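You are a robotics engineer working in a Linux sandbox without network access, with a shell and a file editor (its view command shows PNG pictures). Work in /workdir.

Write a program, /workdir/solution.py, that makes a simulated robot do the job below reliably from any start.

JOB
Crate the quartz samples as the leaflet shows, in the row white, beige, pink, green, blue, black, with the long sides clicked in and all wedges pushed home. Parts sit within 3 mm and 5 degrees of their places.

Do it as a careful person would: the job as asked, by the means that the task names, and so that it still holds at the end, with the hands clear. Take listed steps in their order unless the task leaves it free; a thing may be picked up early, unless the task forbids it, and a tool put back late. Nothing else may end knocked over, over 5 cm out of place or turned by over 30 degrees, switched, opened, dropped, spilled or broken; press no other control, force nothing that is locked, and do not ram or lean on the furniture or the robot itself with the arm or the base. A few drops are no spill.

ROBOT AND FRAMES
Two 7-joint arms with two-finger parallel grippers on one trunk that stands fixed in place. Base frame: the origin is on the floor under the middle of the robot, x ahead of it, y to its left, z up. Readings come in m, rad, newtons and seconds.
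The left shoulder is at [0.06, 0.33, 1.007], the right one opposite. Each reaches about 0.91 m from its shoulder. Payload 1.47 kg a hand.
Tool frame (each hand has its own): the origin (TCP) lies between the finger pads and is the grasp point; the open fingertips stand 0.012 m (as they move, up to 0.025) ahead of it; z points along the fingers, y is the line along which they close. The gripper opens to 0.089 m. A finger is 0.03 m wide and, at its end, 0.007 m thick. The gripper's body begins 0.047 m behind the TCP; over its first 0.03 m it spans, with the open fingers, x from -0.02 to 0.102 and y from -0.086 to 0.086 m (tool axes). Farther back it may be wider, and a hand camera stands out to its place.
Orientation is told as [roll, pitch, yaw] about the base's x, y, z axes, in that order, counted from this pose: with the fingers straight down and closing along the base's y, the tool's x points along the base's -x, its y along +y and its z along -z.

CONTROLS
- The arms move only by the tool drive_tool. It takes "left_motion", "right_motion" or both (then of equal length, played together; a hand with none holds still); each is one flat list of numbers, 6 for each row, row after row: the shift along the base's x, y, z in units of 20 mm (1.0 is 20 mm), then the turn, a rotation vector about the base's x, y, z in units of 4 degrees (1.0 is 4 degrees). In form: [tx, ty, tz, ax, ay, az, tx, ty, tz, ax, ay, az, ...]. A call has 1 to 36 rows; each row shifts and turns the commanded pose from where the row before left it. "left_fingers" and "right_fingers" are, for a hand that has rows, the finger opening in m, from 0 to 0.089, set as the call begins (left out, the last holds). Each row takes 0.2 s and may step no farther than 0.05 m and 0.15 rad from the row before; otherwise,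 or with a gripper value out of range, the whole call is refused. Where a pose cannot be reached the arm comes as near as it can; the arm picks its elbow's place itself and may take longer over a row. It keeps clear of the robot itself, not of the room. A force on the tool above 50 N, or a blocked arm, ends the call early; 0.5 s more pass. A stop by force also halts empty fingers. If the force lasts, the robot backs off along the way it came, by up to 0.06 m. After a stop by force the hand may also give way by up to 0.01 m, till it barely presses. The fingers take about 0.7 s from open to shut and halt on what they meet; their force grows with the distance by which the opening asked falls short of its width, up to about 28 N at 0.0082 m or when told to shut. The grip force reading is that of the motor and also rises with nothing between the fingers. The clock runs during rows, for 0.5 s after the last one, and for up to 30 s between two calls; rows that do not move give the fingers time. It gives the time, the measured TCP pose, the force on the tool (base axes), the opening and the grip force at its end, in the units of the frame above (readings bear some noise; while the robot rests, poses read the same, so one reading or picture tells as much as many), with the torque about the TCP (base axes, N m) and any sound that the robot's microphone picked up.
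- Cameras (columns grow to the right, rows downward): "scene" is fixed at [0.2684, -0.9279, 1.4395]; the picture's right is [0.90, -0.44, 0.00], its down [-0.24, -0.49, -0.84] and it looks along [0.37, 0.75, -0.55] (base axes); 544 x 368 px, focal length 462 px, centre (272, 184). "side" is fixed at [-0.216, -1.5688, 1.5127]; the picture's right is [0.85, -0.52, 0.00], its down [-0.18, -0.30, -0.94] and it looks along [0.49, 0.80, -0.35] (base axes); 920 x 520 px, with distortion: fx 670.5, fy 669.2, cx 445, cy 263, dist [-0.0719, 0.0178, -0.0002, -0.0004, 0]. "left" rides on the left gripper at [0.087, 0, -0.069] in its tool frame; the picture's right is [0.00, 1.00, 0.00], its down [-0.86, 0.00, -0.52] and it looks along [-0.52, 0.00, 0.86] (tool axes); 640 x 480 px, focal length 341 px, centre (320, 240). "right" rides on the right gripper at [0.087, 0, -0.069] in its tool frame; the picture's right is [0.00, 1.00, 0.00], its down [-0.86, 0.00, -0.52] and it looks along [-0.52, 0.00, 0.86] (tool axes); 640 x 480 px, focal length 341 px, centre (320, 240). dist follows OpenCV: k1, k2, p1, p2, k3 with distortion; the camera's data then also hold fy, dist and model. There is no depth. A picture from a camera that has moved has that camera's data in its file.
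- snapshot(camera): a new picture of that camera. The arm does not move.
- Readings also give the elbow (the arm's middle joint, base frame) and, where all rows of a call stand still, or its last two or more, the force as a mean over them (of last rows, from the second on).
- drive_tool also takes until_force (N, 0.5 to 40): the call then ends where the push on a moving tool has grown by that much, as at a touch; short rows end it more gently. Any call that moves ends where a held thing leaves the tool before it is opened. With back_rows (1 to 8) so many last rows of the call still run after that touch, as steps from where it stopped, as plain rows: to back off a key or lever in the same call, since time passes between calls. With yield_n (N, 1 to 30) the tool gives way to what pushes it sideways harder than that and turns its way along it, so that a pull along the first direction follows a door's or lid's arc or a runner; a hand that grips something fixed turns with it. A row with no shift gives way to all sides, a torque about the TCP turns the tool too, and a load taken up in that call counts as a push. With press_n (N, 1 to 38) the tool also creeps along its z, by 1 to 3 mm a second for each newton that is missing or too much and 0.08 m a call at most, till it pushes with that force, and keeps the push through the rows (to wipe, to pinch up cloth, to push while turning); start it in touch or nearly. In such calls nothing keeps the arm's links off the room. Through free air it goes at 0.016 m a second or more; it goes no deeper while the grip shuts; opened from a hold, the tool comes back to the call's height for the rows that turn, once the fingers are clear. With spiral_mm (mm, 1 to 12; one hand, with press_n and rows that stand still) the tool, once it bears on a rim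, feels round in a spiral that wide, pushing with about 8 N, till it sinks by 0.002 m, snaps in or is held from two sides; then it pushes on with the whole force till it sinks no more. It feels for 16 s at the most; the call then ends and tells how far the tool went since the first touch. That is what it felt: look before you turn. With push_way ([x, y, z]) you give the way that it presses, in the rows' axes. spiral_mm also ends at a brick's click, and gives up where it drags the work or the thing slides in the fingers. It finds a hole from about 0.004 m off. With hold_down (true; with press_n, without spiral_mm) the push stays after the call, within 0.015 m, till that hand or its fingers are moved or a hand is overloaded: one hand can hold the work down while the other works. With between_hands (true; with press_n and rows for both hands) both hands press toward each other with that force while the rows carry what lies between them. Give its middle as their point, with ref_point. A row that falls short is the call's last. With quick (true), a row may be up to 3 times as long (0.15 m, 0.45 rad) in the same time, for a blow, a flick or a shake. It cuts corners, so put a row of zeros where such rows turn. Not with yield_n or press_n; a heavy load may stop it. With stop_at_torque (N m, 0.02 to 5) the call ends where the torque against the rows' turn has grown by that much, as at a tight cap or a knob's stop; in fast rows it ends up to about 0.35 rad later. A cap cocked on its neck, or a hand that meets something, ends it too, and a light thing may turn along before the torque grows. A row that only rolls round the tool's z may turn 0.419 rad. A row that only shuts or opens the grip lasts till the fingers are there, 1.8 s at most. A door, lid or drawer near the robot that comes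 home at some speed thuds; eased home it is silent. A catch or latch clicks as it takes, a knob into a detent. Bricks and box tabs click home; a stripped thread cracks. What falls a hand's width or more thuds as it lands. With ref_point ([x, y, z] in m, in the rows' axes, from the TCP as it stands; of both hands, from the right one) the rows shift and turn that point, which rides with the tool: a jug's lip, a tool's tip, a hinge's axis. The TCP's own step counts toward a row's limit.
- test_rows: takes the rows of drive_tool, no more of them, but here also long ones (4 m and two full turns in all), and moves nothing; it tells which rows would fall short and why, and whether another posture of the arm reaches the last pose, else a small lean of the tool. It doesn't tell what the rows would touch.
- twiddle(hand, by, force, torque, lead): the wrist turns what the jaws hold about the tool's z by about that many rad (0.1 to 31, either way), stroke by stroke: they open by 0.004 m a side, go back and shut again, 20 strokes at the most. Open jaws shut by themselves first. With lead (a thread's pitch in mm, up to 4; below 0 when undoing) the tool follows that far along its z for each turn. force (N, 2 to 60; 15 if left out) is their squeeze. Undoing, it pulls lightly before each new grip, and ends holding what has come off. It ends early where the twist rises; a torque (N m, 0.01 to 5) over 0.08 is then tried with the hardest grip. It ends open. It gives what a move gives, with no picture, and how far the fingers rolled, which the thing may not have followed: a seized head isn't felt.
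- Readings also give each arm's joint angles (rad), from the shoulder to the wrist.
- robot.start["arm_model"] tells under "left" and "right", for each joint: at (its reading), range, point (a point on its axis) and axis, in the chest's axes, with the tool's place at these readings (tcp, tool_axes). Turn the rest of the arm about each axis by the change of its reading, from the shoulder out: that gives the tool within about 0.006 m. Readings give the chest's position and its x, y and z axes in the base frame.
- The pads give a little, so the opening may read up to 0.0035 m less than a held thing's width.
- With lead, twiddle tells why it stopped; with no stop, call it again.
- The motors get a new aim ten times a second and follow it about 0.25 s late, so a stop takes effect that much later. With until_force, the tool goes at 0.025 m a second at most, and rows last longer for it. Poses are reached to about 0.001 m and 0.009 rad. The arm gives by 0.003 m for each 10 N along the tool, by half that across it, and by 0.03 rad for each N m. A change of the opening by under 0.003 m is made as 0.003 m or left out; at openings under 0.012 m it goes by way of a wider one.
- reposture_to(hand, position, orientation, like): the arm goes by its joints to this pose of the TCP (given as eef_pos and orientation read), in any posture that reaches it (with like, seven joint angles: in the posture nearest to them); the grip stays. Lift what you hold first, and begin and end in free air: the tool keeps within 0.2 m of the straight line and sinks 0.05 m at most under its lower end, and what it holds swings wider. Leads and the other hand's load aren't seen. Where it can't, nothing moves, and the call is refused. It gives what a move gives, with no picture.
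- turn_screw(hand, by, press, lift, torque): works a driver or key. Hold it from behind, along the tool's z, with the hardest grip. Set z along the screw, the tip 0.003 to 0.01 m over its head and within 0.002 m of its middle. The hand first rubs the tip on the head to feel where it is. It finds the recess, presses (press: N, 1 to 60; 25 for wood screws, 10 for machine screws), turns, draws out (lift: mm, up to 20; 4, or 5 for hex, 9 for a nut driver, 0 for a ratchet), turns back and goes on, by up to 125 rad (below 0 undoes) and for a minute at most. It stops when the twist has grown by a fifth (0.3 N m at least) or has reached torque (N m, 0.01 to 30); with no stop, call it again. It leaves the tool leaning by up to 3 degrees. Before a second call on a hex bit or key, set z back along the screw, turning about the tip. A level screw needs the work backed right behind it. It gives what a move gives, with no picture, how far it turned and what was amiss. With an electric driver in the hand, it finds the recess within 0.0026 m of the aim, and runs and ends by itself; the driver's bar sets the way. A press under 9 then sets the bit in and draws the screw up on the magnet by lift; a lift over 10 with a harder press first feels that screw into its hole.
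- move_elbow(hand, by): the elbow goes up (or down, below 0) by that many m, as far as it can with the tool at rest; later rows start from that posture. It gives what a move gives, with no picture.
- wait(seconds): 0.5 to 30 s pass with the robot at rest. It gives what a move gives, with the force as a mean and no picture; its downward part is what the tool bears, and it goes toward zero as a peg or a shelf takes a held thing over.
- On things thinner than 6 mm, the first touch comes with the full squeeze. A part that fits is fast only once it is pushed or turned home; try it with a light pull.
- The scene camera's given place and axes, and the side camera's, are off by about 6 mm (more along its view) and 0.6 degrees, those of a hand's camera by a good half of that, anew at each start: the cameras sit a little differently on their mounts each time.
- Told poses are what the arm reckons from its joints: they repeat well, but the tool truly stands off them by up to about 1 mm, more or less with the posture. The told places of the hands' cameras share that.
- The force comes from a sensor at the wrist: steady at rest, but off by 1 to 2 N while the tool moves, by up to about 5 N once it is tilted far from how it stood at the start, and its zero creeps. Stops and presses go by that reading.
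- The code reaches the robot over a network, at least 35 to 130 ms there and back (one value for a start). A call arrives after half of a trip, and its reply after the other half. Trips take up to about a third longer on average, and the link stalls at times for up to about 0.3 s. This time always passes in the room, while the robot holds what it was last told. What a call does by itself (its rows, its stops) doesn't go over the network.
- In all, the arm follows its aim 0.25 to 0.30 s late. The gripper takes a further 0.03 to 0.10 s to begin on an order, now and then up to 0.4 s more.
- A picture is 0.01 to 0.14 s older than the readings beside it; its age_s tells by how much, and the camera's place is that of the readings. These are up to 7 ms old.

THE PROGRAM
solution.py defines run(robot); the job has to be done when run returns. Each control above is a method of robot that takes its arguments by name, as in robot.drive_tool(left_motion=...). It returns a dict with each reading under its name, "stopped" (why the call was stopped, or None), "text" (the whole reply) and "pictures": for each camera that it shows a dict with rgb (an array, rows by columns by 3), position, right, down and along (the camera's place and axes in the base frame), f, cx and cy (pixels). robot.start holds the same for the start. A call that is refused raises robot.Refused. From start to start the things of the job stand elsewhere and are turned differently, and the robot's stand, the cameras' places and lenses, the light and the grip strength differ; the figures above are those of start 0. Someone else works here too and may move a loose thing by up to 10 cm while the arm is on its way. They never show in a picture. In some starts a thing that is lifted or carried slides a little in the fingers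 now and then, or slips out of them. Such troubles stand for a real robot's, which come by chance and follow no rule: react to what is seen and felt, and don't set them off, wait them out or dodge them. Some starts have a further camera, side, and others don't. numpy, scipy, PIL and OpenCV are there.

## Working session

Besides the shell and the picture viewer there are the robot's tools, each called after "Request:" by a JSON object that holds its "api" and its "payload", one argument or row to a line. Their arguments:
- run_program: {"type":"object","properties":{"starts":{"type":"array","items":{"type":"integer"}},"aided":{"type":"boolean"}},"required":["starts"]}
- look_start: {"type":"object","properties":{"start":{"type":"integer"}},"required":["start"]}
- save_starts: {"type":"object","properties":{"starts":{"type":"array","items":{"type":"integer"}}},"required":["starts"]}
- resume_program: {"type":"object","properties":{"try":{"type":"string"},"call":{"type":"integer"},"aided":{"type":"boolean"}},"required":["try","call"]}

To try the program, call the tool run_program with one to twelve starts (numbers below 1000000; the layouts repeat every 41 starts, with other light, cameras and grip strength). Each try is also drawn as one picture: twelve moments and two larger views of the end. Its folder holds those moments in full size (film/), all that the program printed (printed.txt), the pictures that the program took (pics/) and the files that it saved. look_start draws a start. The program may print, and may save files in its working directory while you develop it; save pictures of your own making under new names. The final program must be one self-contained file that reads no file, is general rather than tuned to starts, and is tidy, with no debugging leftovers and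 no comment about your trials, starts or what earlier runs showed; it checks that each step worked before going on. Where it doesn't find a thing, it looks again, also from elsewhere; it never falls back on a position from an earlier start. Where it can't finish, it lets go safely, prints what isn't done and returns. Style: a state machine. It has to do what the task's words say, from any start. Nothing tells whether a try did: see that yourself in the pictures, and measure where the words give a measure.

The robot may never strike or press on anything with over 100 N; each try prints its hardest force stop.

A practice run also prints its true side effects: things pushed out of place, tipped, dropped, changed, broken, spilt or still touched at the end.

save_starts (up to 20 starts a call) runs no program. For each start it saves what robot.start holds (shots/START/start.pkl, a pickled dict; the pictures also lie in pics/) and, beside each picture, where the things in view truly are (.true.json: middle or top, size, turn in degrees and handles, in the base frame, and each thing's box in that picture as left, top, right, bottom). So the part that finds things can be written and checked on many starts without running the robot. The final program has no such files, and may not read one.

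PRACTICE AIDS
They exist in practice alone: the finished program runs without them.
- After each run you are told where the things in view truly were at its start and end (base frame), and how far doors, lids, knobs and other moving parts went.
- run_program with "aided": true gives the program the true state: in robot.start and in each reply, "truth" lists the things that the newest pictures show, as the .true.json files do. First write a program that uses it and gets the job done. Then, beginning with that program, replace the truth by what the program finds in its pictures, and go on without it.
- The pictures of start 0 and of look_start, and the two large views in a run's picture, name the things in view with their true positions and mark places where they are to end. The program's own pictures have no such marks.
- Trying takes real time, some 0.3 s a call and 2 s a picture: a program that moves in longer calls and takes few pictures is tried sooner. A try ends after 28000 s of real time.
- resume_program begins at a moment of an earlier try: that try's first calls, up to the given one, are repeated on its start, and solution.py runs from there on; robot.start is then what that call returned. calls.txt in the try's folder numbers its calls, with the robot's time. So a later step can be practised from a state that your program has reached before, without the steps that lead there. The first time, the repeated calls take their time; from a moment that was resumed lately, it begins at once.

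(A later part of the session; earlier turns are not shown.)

```bash
cd /workdir; sed -n 331,660p src/h_job.py
```

```text
            self.back_off(f"the fingers didn't shut on the {part.kind.name}")
        miss, taken = offset_from(plan.pick, arm.pose), arm.pose
        arm.held, arm.held_width, arm.snapped = part, arm.width, False
        arm.grasp = plan.grip.pose @ frame(miss[:3] * (1, 0, 1), miss[3:] * (0, 1, 0))
        if giver.held:
            self.let_go(giver, giver.width + 0.012)
            part.pose = arm.held_pose()
            self.park(giver)
        elif not arm.follow([shifted(taken, shift) for shift in lift_of(part, plan.grip)], pace=0.005, until_force=20):
            self.check_hold(arm)
            arm.follow([taken], pace=0.005, until_force=30)
            self.back_off(f"the {part.kind.name} doesn't come free")
        part.sunk, part.misses = 0, 0
        return self.carry

    def move_crate(self, pose):
        if self.plan and self.plan.seat:
            change = pose @ inverse(self.scene.crate)
            self.plan.goal, self.plan.entry = change @ self.plan.goal, change[:3, :3] @ self.plan.entry
        super().move_crate(pose)

    def see_hold(self, arm, in_doubt=False):
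        """Look where the crate is and how the part sits in the hand.

        A hand's own camera sees its part edge on; if that may have slid, the other hand has a look.
        """
        self.check_hold(arm)
        part, pictures = arm.held, [self.look(arm)]
        part.pose = arm.held_pose()
        self.follow_crate(pictures)

        def fits(margin):
            kept, slid = fit_in_hand(part.kind, part.pose, arm.grasp, pictures, self.scene.solids(part))
            apart = distance_between(kept.pose @ arm.grasp, slid.pose @ arm.grasp)
            return (slid, True) if apart > margin and slid.share > kept.share + 0.06 else (kept, False)

        fit, has_slid = fits(1.8 * MM)
        in_doubt = in_doubt or globals().get("ALWAYS")  # DEV
        if in_doubt or has_slid or fit.share < 0.4:
            pictures = self.look_across(arm) + pictures
            if len(pictures) == 1:
                return
            self.line_up(pictures[0])
            fit, has_slid = fits(1.3 * MM)
            print("   SLID" if has_slid else "      kept", self.robot.n, self.plan.seat)  # DEV
        self.debug("part", pictures, part, part.pose, fit)  # DEV
        if fit.share > 0.4:
            part.pose, arm.grasp = fit.pose, inverse(fit.pose) @ arm.pose

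    def carry(self):
        """Bring the part before its place."""
        plan = self.plan
        arm, part = plan.arm, plan.part
        self.travel(arm, shifted(plan.goal, plan.entry) @ arm.grasp)
        if plan.seat or part.astray:
            self.see_hold(arm, in_doubt=part.astray)
        if plan.handing:
            return self.hand_over
        if np.linalg.norm(step_between(arm.held_pose(), shifted(plan.goal, plan.entry))[0]) > 15 * MM:
            self.travel(arm, shifted(plan.goal, plan.entry) @ arm.grasp)
        return self.put_down if not plan.seat else self.push_in if part.kind is WEDGE else self.lower

    def level_axes(self):
        """Along the place, across it and up."""
        return frame(rotvec=(0, 0, yaw_of(self.plan.goal)))[:3, :3]

    def hold_at(self, along, across, height):
        """The tool's pose with the held part so many mm off its place."""
        return shifted(self.plan.goal, self.level_axes() @ (along, across, height) * MM) @ self.plan.arm.grasp

    def off_place(self):
        """By how many mm the held part is off its place: along, across and above it."""
        arm = self.plan.arm
        self.check_hold(arm)
        print("   at", np.round(offset_from(self.plan.goal, arm.held_pose()) / np.repeat([MM, DEG], 3), 1))  # DEV
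        return step_between(self.plan.goal, arm.held_pose())[0] @ self.level_axes() / MM

    def sink(self, enough):
        """Lower the part to within so many mm of its place; where it bears on a rim, lift it and try a little aside."""
        arm, kind = self.plan.arm, self.plan.part.kind
        rim = self.plan.entry[2] / MM - kind.hover
        for aside in PECKS:
            arm.follow([self.hold_at(*aside, rim + 8), self.hold_at(*aside, -4)], pace=0.004, until_force=6)
            if self.off_place()[2] > enough and aside in PECKS[::7]:
                self.see_hold(arm, in_doubt=True)
            height = self.off_place()[2]
            if height <= enough:
                return
            print("peck", self.robot.n, self.plan.seat, round(height, 1))  # DEV
            rim = min(rim, height)
            arm.nudge(8 * MM * UP, pace=0.004)
        raise Trouble(f"the {kind.name} doesn't go in")

    def put_down(self):
        """Set the part down on the bench, or in a stand."""
        plan = self.plan
        part = plan.part
        self.sink(8)
        self.let_go(plan.arm, min(plan.grip.span + 0.01, plan.opening))
        part.pose, part.fetched = shifted(plan.goal, (part.pose - plan.goal)[:3, 3] * (1, 1, 0)), not part.astray
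        take_stock(part, self.scene)
        fit = self.refit(part, [self.look(plan.arm)], slack_of(part, 8, 15))
        if fit.share > 0.4:
            part.pose = fit.pose
        return self.go_on()

    def lower(self):
        self.sink(self.plan.part.kind.proud)
        return self.click_in if self.plan.part.kind is SIDE else self.release

    def click_in(self):
        """Press a long side down harder and harder, till it is heard to snap in."""
        arm = self.plan.arm
        for force in (16, 24, 31, 38, 38):
            if not arm.snapped:
                arm.rest(6, press_n=force, yield_n=2, push_way=[0, 0, -1])
                self.off_place()  # DEV
        arm.rest(4, press_n=2, yield_n=2, push_way=[0, 0, -1])
        if not arm.snapped:
            raise Trouble(f"the {self.plan.seat} doesn't click in")
        return self.release

    def push_in(self):
        """Slide a wedge through its lug till its head meets the lug; more would only shove the crate."""
        arm = self.plan.arm
        for _ in range(3):
            for along, height, pace in ((-WEDGE.sunk_in - 3, 2.5, 0.004), (-18, 0.8, 0.003), (-4, 0.2, 0.003), (3.5, 0, 0.001)):
                if not arm.follow([self.hold_at(along, 0, height)], pace=pace, until_force=6):
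                    break
            if abs(self.off_place()[0]) > 1.5:
                self.see_hold(arm, in_doubt=True)
            if self.off_place()[0] > -1.5:
                return self.release
            self.withdraw()
        raise Trouble(f"the {self.plan.seat} doesn't go home")

    def let_go(self, arm, opening):
        """Open the fingers and back away from the part."""
        part = arm.held
        part.pose, arm.held = arm.held_pose(), None
        arm.rest(3, fingers=opening)
        obstacles = [self.scene.obstacles(None if part.astray else part), arm.partner.boxes()]
        way = way_out(arm, arm.pose, opening, Boxes.joined(obstacles))[0]
        arm.nudge(0.03 * UP if way is None else way, pace=0.012, rest=1)

    def release(self):
        plan = self.plan
        self.let_go(plan.arm, plan.grip.width + 0.006)
        plan.part.pose, plan.part.seated, plan.part.astray = plan.goal, True, False
        plan.seat.part = plan.part
        return self.check

    def sits_well(self, part, pictures, within=2.3 * MM):
        fit = self.refit(part, pictures, (3, 1, 1, 1, 1, 2), (8, 5, 3, 2, 1.5, 1.5))
        middle = frame(part.kind.shape.middle)
        miss = offset_from(part.pose @ middle, fit.pose @ middle)
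        return (fit.is_sure(0.4) and np.linalg.norm(miss[:3]) < within and miss[2] < 1.4 * MM
                and np.linalg.norm(miss[3:]) < 4 * DEG)

    def check(self):
        """See that the part sits in its place, from above as well if the first picture leaves a doubt."""
        arm, seat = self.plan.arm, self.plan.seat
        pictures = [self.look(arm)]
        if not (self.follow_crate(pictures) and self.sits_well(seat.part, pictures)):
            print("second look", self.robot.n, seat)  # DEV
            pictures = self.look_at(seat.part.middle, (0.22, 0.28), 2, arm)
            self.follow_crate(pictures)
            if seat.kind is not SIDE and not self.sits_well(seat.part, pictures):
                self.unseat(seat, pictures)
        self.searches = 0
        return self.go_on()

    def inspect(self):
        """Look over the loose parts that lie open in the crate: after a trouble, and at the end."""
        filled = [seat for seat in self.seats if seat.part and seat.kind in (SAMPLE, BATTEN, LID, WEDGE)]
        seats = [seat for seat in filled if seat.kind is filled[-1].kind]
        if seats:
            pictures = self.look_at(np.mean([seat.part.middle for seat in seats], 0), (0.22, 0.28), 3)
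            self.follow_crate(pictures)
            for seat in seats:
                if not self.sits_well(seat.part, pictures, 2.8 * MM):
                    self.unseat(seat, pictures)
        self.shaken = False
        return self.go_on() if self.waiting() else self.finish

    # ---- when things go wrong

    def check_hold(self, arm):
        if arm.has_dropped():
            raise Trouble(f"the {arm.held.kind.name} has left the fingers")

    def lose(self, part):
        self.scene.parts.remove(part)
        self.last_seen = part.middle

    def unseat(self, seat, pictures):
        """Find where a part that is off its place sits, so that it can be taken up again."""
        part, seat.part = seat.part, None
        fit = fit_along(part.kind.shape, part.pose, pictures, self.scene.solids(part), (3, 2, 3, 2, 2, 4))
        part.pose, part.seated = fit.pose, False
        take_stock(part, self.scene)
        if not fit.is_sure():
            self.lose(part)
        raise Trouble(f"the {seat} isn't in its place")

    def recover(self):
        """Get the hands free, so that the step can be tried anew."""
        if not (self.scene and self.scene.surveyed):
            return self.calibrate if self.scene else self.get_ready
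        self.shaken = True
        for arm in self.arms:
            if arm.held and arm.has_dropped():
                arm.held.pose = arm.held_pose()
                self.lose(arm.held)
                arm.held = None
                arm.nudge(0.06 * UP, pace=0.012, until_force=10)
            if arm.held and arm is self.plan.arm:
                self.withdraw()
            if arm.fell_short:
                self.straighten(arm)
        return self.put_away if any(arm.held for arm in self.arms) else self.go_on()

    def withdraw(self):
        """Draw the held part out of its seat, if it is there."""
        plan = self.plan
        along, across, height = self.off_place()
        back, _, up = plan.entry @ self.level_axes() / MM
        if back - 8 < along < 8 and abs(across) < 8 and -8 < height < up:
            plan.arm.follow([self.hold_at(min(along, back), across, z) for z in (height, up)], pace=0.008)

    def put_away(self):
        """Find a place for a part that a hand holds and can't seat."""
        arm = next(arm for arm in self.arms if arm.held)
        part, width = arm.held, arm.width + 2 * MM
        part.pose, part.astray = arm.held_pose(), True
        self.park(arm.partner)
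        self.see_hold(arm, in_doubt=True)
        holding = Plan(arm, part, Grip(arm.grasp, width, 0, np.eye(4), width), 0, width + 0.006)
        plan = easiest([(0, holding)], ways_on(self.scene, self.arms, part, []))
        if not plan:
            raise Trouble(f"there is no place for the {part.kind.name}")
        self.plan = plan
        return self.carry

    def search(self):
        """Look for what has gone astray: round where it was last seen, else all over the bench."""
        scene = self.scene
        self.searches += 1
        if self.searches > 5:
            return self.finish
        distances = ((0.36, 0.44), (0.27, 0.33))[self.searches % 2]
        if self.last_seen is not None:
            x, y, z = apply(inverse(scene.station), self.last_seen) / MM
            target, region = scene.at(x, y, (z + 2 * BENCH_Z) / 3), scene.region(x, y, 0.22, 0.22)
            near, far = sorted(self.arms, key=lambda arm: np.linalg.norm(arm.shoulder - target))
            pictures = self.look_at(target, distances, 4, near) + self.look_at(target, distances, 2, far)
        else:
            pictures = [picture for arm, spots in zip(self.arms, SURVEY) for x, y in spots
                        for picture in self.look_at(scene.at(x, y, BENCH_Z), distances, 2, arm)]
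            region = scene.region(*WHOLE_BENCH)
        self.follow_crate(pictures)
        forget_moved(scene, pictures)
        for kind in filter(scene.missing, KIT):
            seats = [seat for seat in self.seats if not seat.part]
            find_anywhere(kind, scene, pictures, region, seats, FOUND - 0.02 * (self.searches - 1))
        name_colours(scene, pictures)
        if not any(map(scene.missing, KIT)):
            self.searches = 0
        if self.searches != 1:
            self.last_seen = None
        return self.go_on()

    def seats_for(self, part):
        return [seat for seat in self.waiting() if seat.takes(part)]

    def rescue(self):
        """Plan how a part that has fallen is taken up again, or else shoved to where it can be."""
        scene = self.scene
        part = next(part for part in scene.parts if part.astray)
        self.step().tries += 1
        self.plan = (part.misses > 1 and plan_shoving(scene, self.arms, part)
                     or plan_rescue(scene, self.arms, part, self.seats_for(part))
                     or plan_shoving(scene, self.arms, part))
        if not self.plan:
            self.lose(part)
            raise Trouble(f"there is no way to take up the {part.kind.name}")
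        return self.approach

    def hand_over(self):
        """Plan how the other hand takes the part that is held out."""
        giver, part = self.plan.arm, self.plan.part
        obstacles = Boxes.joined([self.scene.obstacles(part), giver.boxes().grown(HANDS_APART - 3 * MM)])
        takings = list(ways_to_take([giver.partner], part, upright_grips(part.kind), obstacles))
        plan = easiest(takings, upright_aims(self.scene, part, self.seats_for(part)))
        if not plan:
            raise Trouble(f"the other hand can't take the {part.kind.name}")
        self.plan = plan
        return self.approach

    def shove(self):
        """Push a part along with the fingertips; it is then looked for anew."""
        plan = self.plan
        arm, back = plan.arm, unit(plan.entry)
        arm.rest(3, fingers=0)
        self.close_in()
        arm.nudge(-plan.entry - 5 * MM * back, pace=0.005, until_force=6)
        plan.part.pose = arm.pose @ inverse(plan.grip.pose)
        self.lose(plan.part)
        arm.follow([shifted(arm.pose, 6 * MM * back + share * plan.run_up) for share in (0, 1.5)], pace=0.01)
        return self.search

    def finish(self):
        """Set down what a hand may still hold, and take the hands away."""
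        for arm in self.arms:
            if arm.held:
                arm.nudge((self.scene.bench - arm.pose[2, 3]) * UP, pace=0.005, until_force=3)
                self.let_go(arm, arm.width + 0.01)
        for arm in self.arms if self.scene else ():
            self.park(arm)


def run(robot):
    Job(robot).run()
```

```bash
cd /workdir; cat src/d_arm.py; cat src/y_dev.py; cat tools/st.py tools/t19.py tools/t21.py tools/ed.py tools/lg.sh
```

```text
# --------------------------------------------------------------------------
# An arm
# --------------------------------------------------------------------------

class Arm:
    """Moves one arm and keeps its latest readings."""

    def __init__(self, robot, name):
        self.robot, self.name = robot, name
        self.side = 1 if name == "left" else -1
        chest = np.array(robot.start["chest axes"]).T
        self.shoulder = robot.start["chest position"] + chest @ robot.start["arm_model"][name]["point"][0]
        self.mount = np.eye(4)     # correction to its camera's told pose
        self.bias = np.zeros(3)    # correction to its camera's told positions
        self.offset = np.zeros(3)  # correction to its tool's
        self.parking = tool_pose([0.55, self.side * 0.56, 1.07, 0, -0.05, np.pi + self.side * 0.4])
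        self.partner = None
        self.held, self.grasp, self.held_width = None, None, 0
        self.fell_short, self.snapped = False, False
        self.read(robot.start)

    def read(self, reply):
        self.pose = frame(reply[f"{self.name}_eef_pos"] + self.offset)
        self.pose[:3, :3] = Rotation.from_euler("xyz", reply[f"{self.name}_orientation"]).as_matrix() @ HAND_DOWN
        self.width = reply[f"{self.name}_grip_width"]
        self.joints = np.array(reply[f"{self.name}_joint angles"])
        self.stopped = reply["stopped"]
        self.snapped = self.snapped or "snap" in reply["text"]

    def call(self, control, **arguments):
        """Make a move; its reply holds the readings of both arms."""
        reply = getattr(self.robot, control)(**arguments)
        self.read(reply)
        self.partner.read(reply)

    def shift_readings(self, shift):
        self.offset, self.pose = self.offset + shift, shifted(self.pose, shift)

    def agree_with(self, picture):
        """The tool's readings stand a little off its camera's: draw them together."""
        self.shift_readings(0.3 * (picture.told[:3, 3] + self.bias - (self.pose @ CAMERA_IN_TOOL)[:3, 3]))

    def play(self, rows, fingers=None, **options):
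        """Run rows of shifts and turns; tell whether they ran to their end."""
        rows = np.array(rows) / np.repeat([0.02, 4 * DEG], 3)
        if fingers is not None:
            options[f"{self.name}_fingers"] = float(np.clip(fingers, 0, WIDE_OPEN))
        for first in range(0, len(rows), 36):
            self.call("drive_tool", **{f"{self.name}_motion": rows[first:first + 36].ravel().tolist()}, **options)
            if self.stopped:
                return False
        return True

    def follow(self, poses, pace=0.04, rest=0, **options):
        """Go through poses in straight steps."""
        rows = []
        for start, end in itertools.pairwise([self.pose, *poses]):
            shift, turn = step_between(start, end)
            count = int(max(np.linalg.norm(shift), 0.29 * np.linalg.norm(turn)) / pace) + 1
            rows += [np.r_[shift, turn] / count] * count
        return self.play(rows + [np.zeros(6)] * rest, **options)

    def rest(self, rows=2, **options):
        return self.play(np.zeros((rows, 6)), **options)

    def nudge(self, shift, **options):
        return self.follow([shifted(self.pose, shift)], **options)

    def reposture(self, goal):
        """Go to a pose by the joints, in the posture that leaves them the most room."""
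        orientation = Rotation.from_matrix(goal[:3, :3] @ HAND_DOWN).as_euler("xyz")
        self.call("reposture_to", hand=self.name, position=(goal[:3, 3] - self.offset).tolist(),
                  orientation=orientation.tolist(), like=EASY_POSTURE.tolist())

    def raise_elbow(self):
        """An elbow that has drifted sideways would swing the shoulder round to its stop."""
        if abs(self.joints[2]) > 30 * DEG:
            self.call("move_elbow", hand=self.name, by=0.15)

    def is_twisted(self):
        """Whether the joints have drifted from the posture that the plans count on."""
        return abs(self.joints[2]) > 70 * DEG or abs(self.side * self.joints[6] - self.roll(self.pose)) > np.pi

    def has_dropped(self):
        return self.width < self.held_width - 4 * MM

    def held_pose(self):
        return self.pose @ inverse(self.grasp)

    def is_at(self, goal, within=4 * MM):
        shift, turn = step_between(self.pose, goal)
        return np.linalg.norm(shift) < within and np.linalg.norm(turn) < 10 * within

    def stretch(self, pose):
        """Distance from the shoulder to the wrist that a tool pose asks for."""
        axis = pose[:3, 2]
        way = pose[:3, 3] - WRIST_BEHIND * axis - self.shoulder
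        along = way @ axis
        return math.hypot(math.sqrt(max(way @ way - along ** 2, 0)) - WRIST_ASIDE, along)

    def bearing(self, pose):
        way = pose[:3, 3] - WRIST_BEHIND * pose[:3, 2] - self.shoulder
        return math.atan2(way[1], way[0])

    def coordinates(self, pose):
        """Position, lean and heading; the heading is unwrapped as the last joint turns."""
        x, y, z = pose[:3, 2]
        lean = np.array([y, -x, 0]) * math.atan2(math.hypot(x, y), -z) / max(math.hypot(x, y), 1e-9)
        heading = yaw_of(frame(rotvec=-lean)[:3, :3] @ pose[:3, :3] @ HAND_DOWN)
        bearing = self.bearing(pose)
        return np.r_[pose[:3, 3], lean[:2], bearing + (heading - bearing) % (2 * np.pi)]

    def roll(self, pose):
        """Turn of the last joint from the middle of its range."""
        return self.coordinates(pose)[5] - self.bearing(pose) - np.pi

    def bend(self, pose):
        """Angle between the forearm and the hand, with the elbow up; a straight wrist makes the arm swing."""
        way = pose[:3, 3] - WRIST_BEHIND * pose[:3, 2] - self.shoulder
        dip = np.interp(np.linalg.norm(way), *FOREARM_DIP) - math.asin(unit(way)[2])
        return math.acos(pose[:3, 2] @ np.r_[math.cos(dip) * unit(way[:2]), -math.sin(dip)])

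    def reaches(self, pose, stretch=FULL_STRETCH):
        return (0.27 < self.stretch(pose) < stretch and pose[0, 3] > 0.24 and self.side * pose[1, 3] > -0.3
                and pose[2, 2] < -math.cos(FULL_LEAN) and abs(self.roll(pose)) < FULL_ROLL)

    def limbs(self, pose):
        """Boxes for the wrist and the forearm at a tool pose."""
        wrist = pose[:3, 3] - WRIST_BEHIND * pose[:3, 2]
        back = unit(self.shoulder + 0.1 * UP - wrist)
        aside = unit(np.array([-back[1], back[0], 0]))
        axes = np.array([back, aside, np.cross(back, aside)]).T
        return Boxes(np.array([wrist + 0.03 * back, wrist + 0.2 * back]), np.array([axes, axes]),
                     np.array([(0.08, 0.09, 0.055), (0.12, 0.06, 0.05)]))

    def boxes(self, pose=None, hand=None):
        pose = self.pose if pose is None else pose
        hand = hand_boxes(self.width) if hand is None else hand
        return Boxes.joined([hand.at(pose), self.limbs(pose)])


def tool_pose(coordinates):
    pose = frame(coordinates[:3], (coordinates[3], coordinates[4], 0)) @ frame(rotvec=(0, 0, coordinates[5]))
    pose[:3, :3] = pose[:3, :3] @ HAND_DOWN
    return pose


# --------------------------------------------------------------------------
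# Routes
# --------------------------------------------------------------------------

class Router:
    """Finds a way between two tool poses that is in reach and clear of things."""
    SCALE = np.array([1, 1, 1, 0.25, 0.25, 0.15])
    MARGIN = 0.016
    random = np.random.default_rng(0)

    def __init__(self, arm, hand, obstacles, start, goal):
        self.arm, self.hand, self.obstacles = arm, hand, obstacles
        self.ends = [arm.coordinates(start), arm.coordinates(goal)]
        self.end_gaps = [self.gap(start), self.gap(goal)]
        self.stretch = max(FULL_STRETCH, arm.stretch(start), arm.stretch(goal)) + 0.5 * MM
        self.roll = max(FULL_ROLL, abs(arm.roll(start)), abs(arm.roll(goal))) + 3 * DEG

    def gap(self, pose):
        return self.arm.boxes(pose, self.hand).clearance(self.obstacles, 0.04)

    def distance(self, a, b):
        return np.linalg.norm((a - b) * self.SCALE, axis=-1)

    def room(self, point):
        """Clearance beyond what is asked for here; less is asked close to either end."""
        pose = tool_pose(point)
        if (not 0.25 < self.arm.stretch(pose) < self.stretch or point[0] < 0.22
                or abs(point[5] - self.arm.bearing(pose) - np.pi) > self.roll):
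            return -1
        asked = min(gap - 0.5 * MM + 0.2 * max(self.distance(point, end) - 0.025, 0)
                    for gap, end in zip(self.end_gaps, self.ends))
        return self.gap(pose) - min(asked, self.MARGIN)

    def advance(self, a, b):
        """The share of the straight way from a to b that is free."""
        length, done, ahead = max(self.distance(a, b), 1e-9), 0.0, 0.0
        while done < 1:
            room = self.room(a + ahead * (b - a))
            if room < 0:
                break
            done, ahead = ahead, min(1.0, ahead + max(0.8 * room, 0.005) / length)
        return done

    def is_free(self, way):
        return all(self.advance(a, b) == 1 for a, b in itertools.pairwise(way))

    def over_the_top(self):
        start, goal = self.ends
        for height in max(start[2], goal[2]) + np.array([0, 0.025, 0.05, 0.08, 0.11, 0.15]):
            way = [start, np.r_[start[:2], height, start[3:]], np.r_[goal[:2], height, goal[3:]], goal]
            if self.is_free(way):
                return way
        return None

    def grow_trees(self, rounds):
        """Two random trees, one from each end, that grow till they meet."""
        trees = [[(end, None)] for end in self.ends]

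        def extend(tree, target):
            nearest = int(self.distance(np.array([point for point, _ in tree]), target).argmin())
            origin = tree[nearest][0]
            share = self.advance(origin, target)
            if share < 1 and share * self.distance(origin, target) < 0.01:
                return 0
            tree.append((origin + (share if share == 1 else 0.85 * share) * (target - origin), nearest))
            return share

        def branch(tree, index=-1):
            point, parent = tree[index]
            return [point] + ([] if parent is None else branch(tree, parent))

        for turn in range(rounds):
            own, other = trees[turn % 2], trees[1 - turn % 2]
            target = own[self.random.integers(len(own))][0] + self.random.uniform(0.2, 1) * (
                self.random.normal((-0.02, 0, 0.07, 0, -0.1, 0), (0.07, 0.09, 0.05, 0.15, 0.15, 0.2)))
            if np.hypot(*target[3:5]) < 65 * DEG and extend(own, target) and extend(other, own[-1][0]) == 1:
                return branch(trees[0])[::-1] + branch(trees[1])[1:]
        return None

    def shortened(self, way):
        short, index = [way[0]], 0
        while index < len(way) - 1:
            index = next(k for k in range(len(way) - 1, index, -1) if k == index + 1 or self.is_free([way[index], way[k]]))
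            short.append(way[index])
        return short

    def find(self, rounds=400):
        """Tool poses 0.2 s apart, slower near things and at corners; None if there is no way."""
        way = self.ends if self.is_free(self.ends) else self.over_the_top() or self.grow_trees(rounds)
        if way is None:
            return None
        poses = []
        for a, b in itertools.pairwise(self.shortened(way)):
            length = max(np.linalg.norm((b - a)[:3]), 0.29 * (np.linalg.norm((b - a)[3:5]) + abs((b - a)[5])), 1e-9)
            done, pace = 0.0, 0.004
            while done < length:
                gap = self.gap(tool_pose(a + done / length * (b - a)))
                pace = min(np.clip(1.3 * gap, 0.01, 0.038), pace + 0.012, 0.012 + 0.5 * (length - done))
                done = min(length, done + pace)
                poses.append(tool_pose(a + done / length * (b - a)))
            poses.append(poses[-1])
        return poses

import pickle, time, base64, copy, zlib
np.set_printoptions(precision=2, suppress=True, linewidth=200)
LOG=None
_print=print
def print(*a,**k):
    t=' '.join(map(str,a))
    if LOG: LOG.write(t+'\n'); LOG.flush()
    if 'SLID' in t or 'ACROSS' in t or (t.startswith('==') and 'fetch' in t) or not 'heard: snap' in t and not t.startswith(('==','   fit','-- ','      ','   stand','   at','   found')): _print(t)
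class Spy:
    def __init__(s, robot, first=0):
        s.robot=robot; s.start=robot.start; s.Refused=robot.Refused; s.n=first; s.truth=robot.start.get('truth',[]); s.t0=time.time(); s.log=LOG
    def __getattr__(s, name):
        if name.startswith('__') or name=='robot': raise AttributeError(name)
        f=getattr(s.robot,name)
        def call(**kw):
            r=f(**kw); s.n+=1
            if 'truth' in r: s.truth=r['truth']
            if name=='drive_tool':
                h='left' if 'left_motion' in kw else 'right'
                opts=' '.join(f'{k.split("_")[-1]}={np.round(v,4)}' for k,v in kw.items() if not k.endswith('motion'))
                extra=dict.fromkeys(l.split('; the commanded')[0].replace('the force on the tool changed by as much as was asked','FORCE').replace(' hand)',')') for l in r['text'].split('\n') if not l.startswith(('left_','right_','clock','chest')) and 'joints allow' not in l and 'stops so far' not in l)
                line=f"   #{s.n} t={r['clock']:.0f} {h[0]}{len(kw[h+'_motion'])//6} {opts} {np.round(np.array(r[h+'_eef_pos'])*1000,1)} F={r[h+'_force']} w={r[h+'_grip_width']*1000:.1f} "+' | '.join(extra).replace('stopped in ','').replace(f'({h})','')
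                s.log.write(line+f" g={r[h+'_grasp_force']} T={r[h+'_torque']} J={np.round(np.array(r[h+'_joint angles'])/DEG).astype(int)}\n")
                if any('FORCE' not in e for e in extra): print(line)
            elif name in('reposture_to','move_elbow'): s.log.write(f"   #{s.n} t={r['clock']} {name} pos={np.array(r[kw['hand']+'_eef_pos'])*1000} {kw['hand']} J={np.round(np.array(r[kw['hand']+'_joint angles'])/DEG).astype(int)} {r['stopped']}\n")
            elif name!='snapshot': print(f"   #{s.n} {name} {kw if name!='test_rows' else r['text']}")
            return r
        return call
def mmdeg(v): return np.array(v)/np.repeat([MM,DEG],3)
def draw(pic,items,obst=None,k=2):
    im=cv2.resize(np.ascontiguousarray(pic.rgb[...,::-1]),None,fx=k,fy=k,interpolation=cv2.INTER_CUBIC)
    for it in items:
        shape,pose=it[:2]; col=it[2] if len(it)>2 else (0,255,0)
        idx=visible_edges(pic,shape,pose,obst or Boxes.of([]))
        if len(idx):
            px,n=edge_lines(pic,shape,pose,idx)
            for p,nn in zip(px,n):
                t=np.array([nn[1],-nn[0]])*1.5; a=((p+0.5)*k-0.5+t)*16; b=((p+0.5)*k-0.5-t)*16
                cv2.line(im,tuple(a.astype(int)),tuple(b.astype(int)),col,1,cv2.LINE_AA,4)
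    return im
def part_from_truth(t):
    c=np.array(t['centre']); n=t['name']; yaw=t['yaw']*DEG
    if 'wedge' in n:
        p=frame(c,(0,0,yaw+np.pi/2))@frame((-0.015,0,-0.010)); return Part(WEDGE,p)
    if 'batten' in n: return Part(BATTEN,frame(c,(0,0,yaw))@frame((0,0,-0.0075)))
    if 'lid' in n: return Part(LID,frame(c,(0,0,yaw))@frame((0,0,-0.0135)))

class Pk(pickle.Pickler):
    def persistent_id(s,o):
        if isinstance(o,Kind): return 'K'+o.name
        if isinstance(o,Spy): return 'robot'
class Upk(pickle.Unpickler):
    def persistent_load(s,i): return s.robot if i=='robot' else {k.name:k for k in (COMB,SAMPLE,SIDE,END,BATTEN,LID,WEDGE)}[i[1:]]
    def find_class(s,m,n): return globals()[n] if n in ('Arm','Scene','Part','Seat','Plan','Grip','Boxes') else super().find_class(m,n)
def freeze(o):
    import sys,types,io
    m=types.ModuleType('devmod'); sys.modules['devmod']=m
    for c in (Arm,Scene,Part,Seat,Plan,Grip,Boxes): c.__module__='devmod'; setattr(m,c.__name__,c)
    f=io.BytesIO(); Pk(f).dump(o); return f.getvalue()
def thaw(b,robot):
    import io
    u=Upk(io.BytesIO(b)); u.robot=robot; return u.load()
def desc(pl):
    g=pl.grip; z=g.pose[:3,2]
    return f"{pl.seat or ('HAND ' if pl.handing else 'SHOVE ' if not g.width else '')+'fetch '+pl.part.kind.name}{' fetch-astray w%.0f'%(g.width*1000) if pl.part.astray else ''}: {pl.arm.name} tilt{np.degrees(np.arctan2(z[0],-z[2])):.0f} lean{np.degrees(np.arcsin(z[1])):.0f} tw{yaw_of(g.nudge)/DEG:.0f} x{g.pose[0,3]*1000:.0f} z{g.pose[2,3]*1000:.0f} open{pl.opening*1000:.0f} cost{pl.cost:.1f}"
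class DevJob(Job):
    STATES='get_ready calibrate survey clear_the_way choose approach grip carry put_away rescue hand_over shove put_down lower click_in push_in release check search recover inspect finish'.split()
    def __init__(s,robot):
        super().__init__(robot)
        for n in dir(Job):
            if n in s.STATES or n in getattr(Job,'MORE',()): setattr(s,n,s.wrap(n,getattr(s,n)))
    def wrap(s,n,f):
        def g():
            if n=='approach': s.robot.doing=desc(s.plan).split(':')[0]; print(f'== #{s.robot.n}',desc(s.plan))
            else: print('--',n,s.robot.n)
            if n not in('get_ready','calibrate','survey'):
                d={k:v for k,v in s.__dict__.items() if not callable(v) and k not in('robot','pictures')}
                s.robot.states.setdefault(s.robot.n,(n,freeze(d)))
            if n=='search' and s.last_seen is None and s.seats[0].part and globals().get('STOP_LOST'): print('STOP: lost'); return None
            if n=='clear_the_way':
                for p in s.scene.parts:
                    if p.kind in FETCHING_HOLDS: print('     ',p.kind.name,np.round(p.pose[:3,3]*1000),round(yaw_of(p.pose)/DEG))
                print('     ',[p.colour for p in s.scene.parts if p.colour],'station',s.scene.station[:3,3]*1000)
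            return f()
        g.__name__=n
        return g
    def debug(s,tag,pictures,part,guess,fit):
        print(f'   fit {tag}',mmdeg(offset_from(guess,fit.pose)).round(1),f'share {fit.share:.2f} n {fit.count} doubt',mmdeg(fit.doubt).round(1), *(['crate-station',mmdeg(offset_from(s.scene.station,fit.pose))[[0,1,2,5]].round(1)] if part is None else []))
        if part is not None:
            cv2.imwrite(f'ov_{s.robot.n:03d}.jpg',draw(pictures[0],[(part.kind.shape,fit.pose)]+[(BASE,s.scene.crate,(255,0,0))],Boxes.joined([s.scene.solids(part).grown(-0.0003)])),[1,80])
def dev_run(robot,state=None,cls=None,first=None):
    global LOG; LOG=open('log.txt','w')
    spy=Spy(robot); spy.states={}; job=(cls or DevJob)(spy); st=None
    if state:
        spy.n,name,b=pickle.loads(zlib.decompress(base64.b64decode(state)))
        job.__dict__.update(thaw(b,spy))
        for a in job.arms:
            if not hasattr(a,'offset'): a.offset=a.bias+np.array({'left':[1.48,0.33,0.09],'right':[0.58,0.85,-0.09]}[a.name])*MM
        for a in job.arms: a.snapped=getattr(a,'snapped',False); a.read(robot.start); a.parking=Arm(robot,a.name).parking if 'arm_model' in robot.start else tool_pose([0.55, a.side * 0.56, 1.07, 0, -0.05, np.pi + a.side * 0.4])
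        job.arms[0].partner,job.arms[1].partner=job.arms[1],job.arms[0]
        for a in job.arms: a.held_width=getattr(a,'held_width',a.width)
        st=getattr(job,first or name)
    try: job.run(st)
    finally: pickle.dump(spy.states,open('states.pkl','wb')); print('real',time.time()-spy.t0)
exec(open('/workdir/tools/lib.py').read())
import io,re,types
class Upk(pickle.Unpickler):
    def persistent_load(s,i): return None if i=='robot' else {k.name:k for k in (COMB,SAMPLE,SIDE,END,BATTEN,LID,WEDGE)}[i[1:]]
    def find_class(s,m,n): return globals()[n] if m=='devmod' else super().find_class(m,n)
def rd(run): return glob.glob(f'/workdir/runs/{run}*')[0]
def state(run,n):
    st=pickle.load(open(rd(run)+'/states.pkl','rb')); return types.SimpleNamespace(name=st[n][0],**Upk(io.BytesIO(st[n][1])).load())
def pic_at(run,n,job,width=None):
    snaps=[int(l.split()[0]) for l in open(rd(run)+'/calls.txt') if 'snapshot' in l]
    files=[f for f in sorted(glob.glob(rd(run)+'/pics/*.png')) if '/000_' not in f]
    files.sort(key=lambda f:int(f.split('/')[-1].split('_')[0]))
    f=dict(zip(snaps[::-1],files[::-1]))[n]
    arm=[a for a in job.arms if a.name in f.split('/')[-1]][0]
    return load(f,arm,arm.width if width is None else width)
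def mmdeg(v): return (np.array(v)/np.repeat([MM,DEG],3)).round(2)
exec(open('/workdir/tools/lib.py').read())
rng=np.random.default_rng(int(sys.argv[1]))
def desc(pl):
    if not pl: return 'NONE'
    g=pl.grip; z=pl.pick[:3,2]
    what='shove %.0f'%(np.linalg.norm(pl.entry)*1000) if not g.width else 'seat' if pl.seat else 'hand z%.2f'%(pl.goal[2,3]) if pl.handing else 'up' if pl.goal[2,2]>0.9 else 'lay'
    return f"{what} {pl.arm.name[0]} w{g.width*1000:.0f} lean{np.degrees(np.arccos(-z[2])):.0f} c{pl.cost:.1f}"
for kind in [k for k in KIT if k.name[:3] in sys.argv[2].split(',')]:
    t=time.time(); print(kind.name,len(loose_grips(kind)),f'{time.time()-t:.0f}s')
    for trial in range(int(sys.argv[3])):
        s=int(rng.choice([0,8,12,30,25])); sc=true_scene(s); R=robot_of(s); arms=[Arm(R,n) for n in('left','right')]; arms[0].partner,arms[1].partner=arms[::-1]
        seats=leaflet_steps(); sc=sc.foreseen(seats,kind); part=[p for p in sc.parts if p.kind is kind][0]
        seat=[x for x in seats if x.takes(part)][0]
        rests=[r for r in kind.resting_poses() if r[2,2]<0.5]
        rest=rests[trial%len(rests)]
        while True:
            x,y,yaw=rng.uniform((-190,-300,0),(120,300,360))
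            part.pose=sc.station@spot(x,y,BENCH_Z,yaw)@rest
            if part.boxes.clearance(sc.things(part))>0.002: break
        take_stock(part,sc); t=time.time()
        pl=plan_rescue(sc,arms,part,[seat]); t1=time.time()-t
        if not pl: pl=plan_shoving(sc,arms,part)
        print('    ->',s,np.round([x,y,yaw]),'room %.0f'%(part.boxes.clearance(sc.things(part))*1000),desc(pl),f'{t1:.0f}s {time.time()-t:.0f}s',flush=True)
exec(open('/workdir/tools/st.py').read())
def desc(pl):
    if not pl: return 'NONE'
    g=pl.grip; z=pl.pick[:3,2]
    what='shove %s'%(-pl.entry[:2]*1000).round() if not g.width else 'seat' if pl.seat else 'hand z%.2f'%(pl.goal[2,3]) if pl.handing else 'up' if pl.goal[2,2]>0.9 else 'lay'
    return f"{what} {pl.arm.name[0]} w{g.width*1000:.0f} z{z.round(2)} c{pl.cost:.1f}"
J=state('031_start83',498); sc=J.scene; part=[p for p in sc.parts if not p.seated][0]; seat=[s for s in J.seats if not s.part][0]
part.astray=True; t=time.time(); print(desc(plan_shoving(sc,J.arms,part)),time.time()-t)
rng=np.random.default_rng(1)
for k in range(10):
    rest=WEDGE.resting_poses()[k%4]
    while True:
        x,y,yaw=rng.uniform((85,-120,0),(150,120,360))
        part.pose=sc.station@spot(x,y,BENCH_Z,yaw)@rest
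        if part.boxes.clearance(sc.things(part))>0.002: break
    take_stock(part,sc); t=time.time()
    pl=None if part.astray else plan_fetching(sc,sc,J.arms,part,seat); part.astray=True
    pl=pl or plan_rescue(sc,J.arms,part,[seat]) or plan_shoving(sc,J.arms,part)
    print('   ->',np.round([x,y,yaw]),desc(pl),'%.0fs'%(time.time()-t),flush=True)
def sub(path, old, new, count=1):
    path='/workdir/src/'+path
    s=open(path).read(); assert s.count(old)>=1,(path,old); open(path,'w').write(s.replace(old,new,count))
def between(path, first, last, new):
    path='/workdir/src/'+path
    s=open(path).read(); a=s.index(first); b=s.index(last,a); open(path,'w').write(s[:a]+new+s[b:])
A,B,C,D,E_,F,H,Y='a_geom.py b_model.py c_vision.py d_arm.py e_scene.py f_plan.py h_job.py y_dev.py'.split()
#!/bin/bash
# lg.sh run from_call to_call [width]
awk -v a=$2 -v b=$3 '{ if (match($0,/^(   |== )#[0-9]+/)) { s=$0; sub(/^[ =]*#/,"",s); n=s+0; if (index($0," t=") && !index($0," J=")) next } if (n>=a && n<=b) print }' /workdir/runs/$1/log.txt | sed 's/ stops so far: [0-9]*//; s/ g=[0-9.]* T=/ T=/' | cut -c1-${4:-135}
```

```bash
cd /workdir; grep -n -v "^   at\|^   stand\|^   found" runs/035_start137/printed.txt | tail -60; ls runs/035_start137 | head -20
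```

```text
1:== #37 fetch batten: right tilt41 lean9 tw-45 x-81 z36 open66 cost8.8
2:Trouble in grip: the fingers didn't shut on the batten
3:
4:   ^ 45
5:STOCK batten False 0 [828.   18.6 747.9] [0. 0. 1.]
6:== #63 fetch batten: right tilt41 lean9 tw-30 x-81 z34 open58 cost6.9
7:STOCK batten False 0 [ 805.1 -385.8  747.9] [0. 0. 1.]
8:== #74 fetch wedge: left tilt0 lean0 tw0 x0 z32 open42 cost3.6
9:STOCK wedge False 0 [582.2 140.2 750.4] [0. 0. 1.]
10:   fit hand 2 0.41 75 slid 0.7 74 [ 0.3  0.5 -0.9  0.   0.1  0. ] ACROSS
11:   fit hand 2 0.34 102 slid 0.53 96 [-2.5  0.3  7.4 -0.   1.8  0.1] ACROSS
12:   SLID 170 green sample
13:   fit hand 2 0.52 116 slid 0.58 116 [-0.4  0.2 -0.1 -0.   0.7 -0. ] ACROSS
14:   fit hand 2 0.61 407 slid 0.62 405 [-0.1  0.4  0.1  0.1 -0.2  0.2] ACROSS
15:   #252 t=649 r26  [ 592.3  138.9 1000.5] F=[0.8, -0.9, 0.3] w=0.0 row 5 : the held thing left the tool
16:Trouble in carry: stopped on the way: stopped in row 5 (right hand): the held thing left the tool; the commanded pose is now the measured one
17:
18:   ^ 252
19:STOCK end True 0 [611.7 120.3 760.4] [ 0.    0.95 -0.32]
20:STOCK wedge False 0 [696.4 151.5 750.4] [0. 0. 1.]
21:STOCK batten False 0 [ 768.1 -393.7  747.9] [0. 0. 1.]
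22:== #318 SHOVE fetch end fetch-astray w0: left tilt-180 lean-71 tw0 x-94 z45 open24 cost3.1
23:STOCK end True 36 [759.9 103.5 755.6] [-0.    0.97 -0.22]
24:STOCK wedge False 0 [644.8 149.3 750.4] [-0.  0.  1.]
25:STOCK wedge False 0 [726.6 162.8 750.4] [0. 0. 1.]
26:== #341 SHOVE fetch end fetch-astray w0: left tilt131 lean-42 tw0 x54 z76 open16 cost5.9
27:STOCK end True 36 [759.7 103.2 755.9] [-0.    0.97 -0.22]
28:== #364 SHOVE fetch end fetch-astray w0: left tilt124 lean-56 tw0 x-66 z72 open10 cost6.2
29:STOCK end True 36 [776.4 117.1 755.1] [ 0.    0.98 -0.21]
30:STOCK wedge False 0 [733.7 166.3 750.4] [0. 0. 1.]
31:== #388 SHOVE fetch end fetch-astray w0: left tilt147 lean-52 tw0 x-101 z39 open24 cost2.0
32:STOCK end True 0 [829.1 163.7 748. ] [ 0.01  1.   -0.06]
33:STOCK wedge False 0 [746.3 178.9 750.4] [0. 0. 1.]
34:== #414 SHOVE fetch end fetch-astray w0: left tilt149 lean-42 tw0 x-92 z45 open6 cost6.5
35:STOCK end True 104 [865.4 206.1 747.7] [ 0.    1.   -0.07]
36:Trouble in rescue: there is no way to take up the end
37:
38:   ^ 439
39:STOCK end True 104 [865.3 205.3 747.5] [-0.    1.   -0.05]
40:Trouble in rescue: there is no way to take up the end
41:
42:   ^ 455
43:STOCK end True 102 [865.  205.5 748.3] [ 0.    1.   -0.06]
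44:Trouble in rescue: there is no way to take up the end
45:
46:   ^ 472
47:Not done: right end, left end, far batten, near batten, lid, far right wedge, far left wedge, near right wedge, near left wedge.
48:real 1604.5979421138763
calls.txt
film
film.png
log.txt
ov_040.jpg
ov_065.jpg
ov_074.jpg
ov_078.jpg
ov_087.jpg
ov_090.jpg
ov_096.jpg
ov_100.jpg
ov_103.jpg
ov_109.jpg
ov_113.jpg
ov_116.jpg
ov_127.jpg
ov_131.jpg
ov_134.jpg
ov_140.jpg
```

```bash
cd /workdir; tools/lg.sh 035_start137 236 345 170 | grep -v "^   #.* move_elbow" | cut -c1-170 | grep -v "^   #[0-9]* t=[0-9]* [lr][0-9]*  \[" ; ls runs/035_start137/pics | sed -n 55,100p | grep png | tr '\n' ' '; grep snapshot runs/035_start137/calls.txt | awk '{print $1}' | tr '\n' ' '
```

```text
   fit crate across [ 0.1 -0.5  0.   0.  -0.  -0.2] share 0.68 n 238 doubt [0.4 0.2 0.2 0.  0.  0.1] crate-station [-0.1 -0.2  0.  -0.3]
   fit hand 2 0.61 407 slid 0.62 405 [-0.1  0.4  0.1  0.1 -0.2  0.2] ACROSS
      kept 237 near long side
   fit part [-0.3  0.  -0.2  0.2  0.1 -0.2] share 0.61 n 407 doubt [0.1 0.1 0.1 0.1 0.1 0.1]
-- lower 237
   #238 t=619 l9 force=6 [621.7 -74.7 894.3] F=[-1.5, 0.5, 0.3] w=8.8 row 9 : FORCE T=[0.08, -0.21, 0.06] J=[ 27  39   5  78  22  52 -72]
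   at [0.7 0.4 1.3 0.2 0.1 0.1]
   at [0.7 0.4 1.3 0.2 0.1 0.1]
-- click_in 238
   #239 t=620 l6 n=16 n=2 way=[ 0  0 -1] [621.2 -74.7 893. ] F=[-1.4, 0.0, 12.6] w=8.8 heard: snap T=[0.03, -0.06, 0.09] J=[ 26  39   6  79  22  52 -72]
   at [ 1.5  0.1  0.1  0.3 -0.3 -0. ]
   #240 t=622 l4 n=2 n=2 way=[ 0  0 -1] [621.3 -74.6 893. ] F=[1.8, -2.3, 1.1] w=8.8  T=[-0.14, -0.33, 0.11] J=[ 26  39   6  79  22  52 -72]
-- release 240
   #241 t=624 l3 fingers=0.015 [621.3 -74.6 893. ] F=[-1.4, 0.0, 0.1] w=14.3  T=[0.01, -0.18, 0.08] J=[ 26  39   6  79  22  52 -72]
-- check 242
   fit crate [-0.5  0.1  0.2  0.  -0.   0. ] share 0.64 n 625 doubt [0.  0.1 0.1 0.  0.  0. ] crate-station [-0.6  0.5  0.2 -0.1]
   fit part [ 0.2 -0.4  0.3 -0.1  0.1  0.1] share 0.68 n 141 doubt [0.2 0.2 0.4 0.2 0.3 0.1]
-- choose 243
== #243 right end: right tilt32 lean0 tw0 x-7 z117 open33 cost2.7
   #246 t=639 r27 fingers=0.033 [524.8 233.1 913.5] F=[0.3, -1.2, 0.1] w=32.8  T=[0.13, 0.05, 0.09] J=[ 58  43  -1  71 -33  52  75]
   fit part [-1.6 -0.7 -0.   0.2 -0.  -0.1] share 0.78 n 116 doubt [0.1 0.4 0.4 0.4 0.  0.1]
-- grip 247
   #249 t=643 r8 force=4 [554.2 230.2 863.1] F=[0.4, -1.1, 0.2] w=32.8  T=[0.14, 0.07, 0.09] J=[ 56  50  -2  68 -33  47  75]
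   #250 t=644 r3 fingers=0.0 [554.2 230.2 862.7] F=[0.2, -1.4, 0.1] w=8.8  T=[0.13, 0.04, 0.09] J=[ 56  50  -2  68 -33  47  75]
   #251 t=647 r11 force=20 [554.3 230.4 910.8] F=[0.4, -1.2, -0.7] w=8.8  T=[0.15, 0.07, 0.09] J=[ 56  47  -1  65 -32  52  72]
-- carry 251
Trouble in carry: stopped on the way: stopped in row 5 (right hand): the held thing left the tool; the commanded pose is now the measured one

   ^ 252
-- recover 252
   #253 t=652 r6 force=10 [ 591.8  138.8 1061.3] F=[0.8, -1.1, 0.2] w=0.0  T=[0.12, 0.13, 0.09] J=[ 53  29  -5  74 -34  56  70]
-- search 253
   #256 t=666 l2 fingers=0.089 [ 565.1   37.  1023.6] F=[0.2, 1.0, 0.7] w=88.9  T=[-0.16, 0.05, 0.0] J=[ 32  28  10  72 -25  89 -84]
   #267 t=693 r2 fingers=0.089 [ 549.8  104.5 1040.8] F=[-0.1, -1.4, 0.4] w=88.9  T=[0.18, 0.0, 0.02] J=[  43   27   -2   73    1   69 -143]
   fit crate [-0.5 -1.  -1.1  0.   0.  -0.2] share 0.59 n 3242 doubt [0.  0.1 0.1 0.  0.  0. ] crate-station [-1.1 -0.6 -1.  -0.2]
   found end 0.6 1470
STOCK end True 0 [611.7 120.3 760.4] [ 0.    0.95 -0.32]
-- search 270
   fit crate [ 0.1 -0.2 -0.2 -0.   0.   0. ] share 0.55 n 4245 doubt [0.1 0.1 0.1 0.  0.  0. ] crate-station [-1.  -0.7 -1.1 -0.2]
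   found wedge 0.57 314
STOCK wedge False 0 [696.4 151.5 750.4] [0. 0. 1.]
-- search 285
   fit crate [1.3 0.4 1.6 0.  0.  0.6] share 0.53 n 2997 doubt [0. 0. 0. 0. 0. 0.] crate-station [ 0.3 -0.3  0.4  0.4]
   found batten 0.58 370
STOCK batten False 0 [ 768.1 -393.7  747.9] [0. 0. 1.]
-- rescue 318
== #318 SHOVE fetch end fetch-astray w0: left tilt-180 lean-71 tw0 x-94 z45 open24 cost3.1
   #321 t=922 l19 fingers=0.024 [517.8 116.4 843.7] F=[-0.4, 0.7, 0.6] w=23.9  T=[-0.1, -0.06, 0.0] J=[  3  17  23 118  -9  47  34]
   fit part [-0.  -0.4  0.6  0.  -0.1  0.1] share 0.81 n 101 doubt [0.1 0.4 0.1 0.4 0.2 0.4]
-- shove 322
   #323 t=923 l3 fingers=0.0 [517.7 116.5 843.7] F=[-0.6, 0.8, 0.4] w=0.0  T=[-0.11, -0.08, 0.0] J=[  3  17  23 118  -9  47  34]
   #325 t=927 l9 force=4 [516.6 115.3 781.8] F=[-0.4, 0.6, 0.5] w=0.0  T=[-0.08, -0.05, 0.0] J=[  5  24  21 120 -14  37  37]
   #326 t=934 l32 force=6 [670.4 122.  782.3] F=[-0.5, 0.8, 0.1] w=0.0  T=[-0.12, -0.06, -0.01] J=[  7  47  16  80 -15  54  29]
-- search 327
   #329 t=942 l2 fingers=0.089 [ 692.8  200.1 1083.4] F=[-0.6, 1.6, 1.1] w=88.9  T=[-0.22, -0.05, -0.05] J=[ 10  26   2  67   0  75 103]
   fit crate [-1.2  0.1 -0.9  0.  -0.  -0.6] share 0.61 n 3123 doubt [0.  0.  0.1 0.  0.  0. ] crate-station [-1.  -0.2 -0.5 -0.2]
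   found end 0.64 1391
STOCK end True 36 [759.9 103.5 755.6] [-0.    0.97 -0.22]
   found wedge 0.72 554
   found wedge 0.67 278
STOCK wedge False 0 [644.8 149.3 750.4] [-0.  0.  1.]
STOCK wedge False 0 [726.6 162.8 750.4] [0. 0. 1.]
-- rescue 341
== #341 SHOVE fetch end fetch-astray w0: left tilt131 lean-42 tw0 x54 z76 open16 cost5.9
   #343 t=1016 l29 fingers=0.016 [779.5  90.2 830.4] F=[-1.5, 2.7, 1.7] w=15.6  T=[-0.22, -0.03, -0.14] J=[  4  49  18  87  11   8 -33]
   fit part [-0.9  0.1  0.4 -0.1  0.2 -0.1] share 0.87 n 55 doubt [0.1 0.6 0.3 0.7 0.2 0.5]
-- shove 344
   #345 t=1017 l3 fingers=0.0 [779.5  90.2 830.4] F=[-1.3, 2.8, 1.7] w=0.0  T=[-0.23, 0.0, -0.16] J=[  4  49  18  87  11   8 -33]
083_right.png 086_right.png 096_right.png 101_left.png 111_left.png 115_right.png 122_right.png 126_right.png 129_right.png 136_right.png 141_right.png 144_right.png 151_right.png 155_left.png 161_right.png 164_right.png 171_right.png 175_right.png 178_right.png 185_right.png 189_right.png 192_right.png 199_right.png 4 6 8 10 12 14 16 18 20 23 25 27 29 31 33 35 37 40 49 51 53 55 61 63 65 74 78 87 90 96 100 103 109 113 116 122 126 131 134 140 144 147 153 157 160 166 169 174 177 183 187 190 196 199 204 208 215 222 225 232 235 243 247 257 259 261 263 268 270 273 275 277 279 283 285 288 290 292 294 297 299 301 303 307 309 312 314 316 318 322 330 332 334 336 339 341 344 352 355 357 359 362 364 368 376 378 380 382 386 388 392 400 403 405 407 412 414 417 425 428 430 432 437 439 442 444 446 448 453 455 459 461 463 465 470 472 
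```

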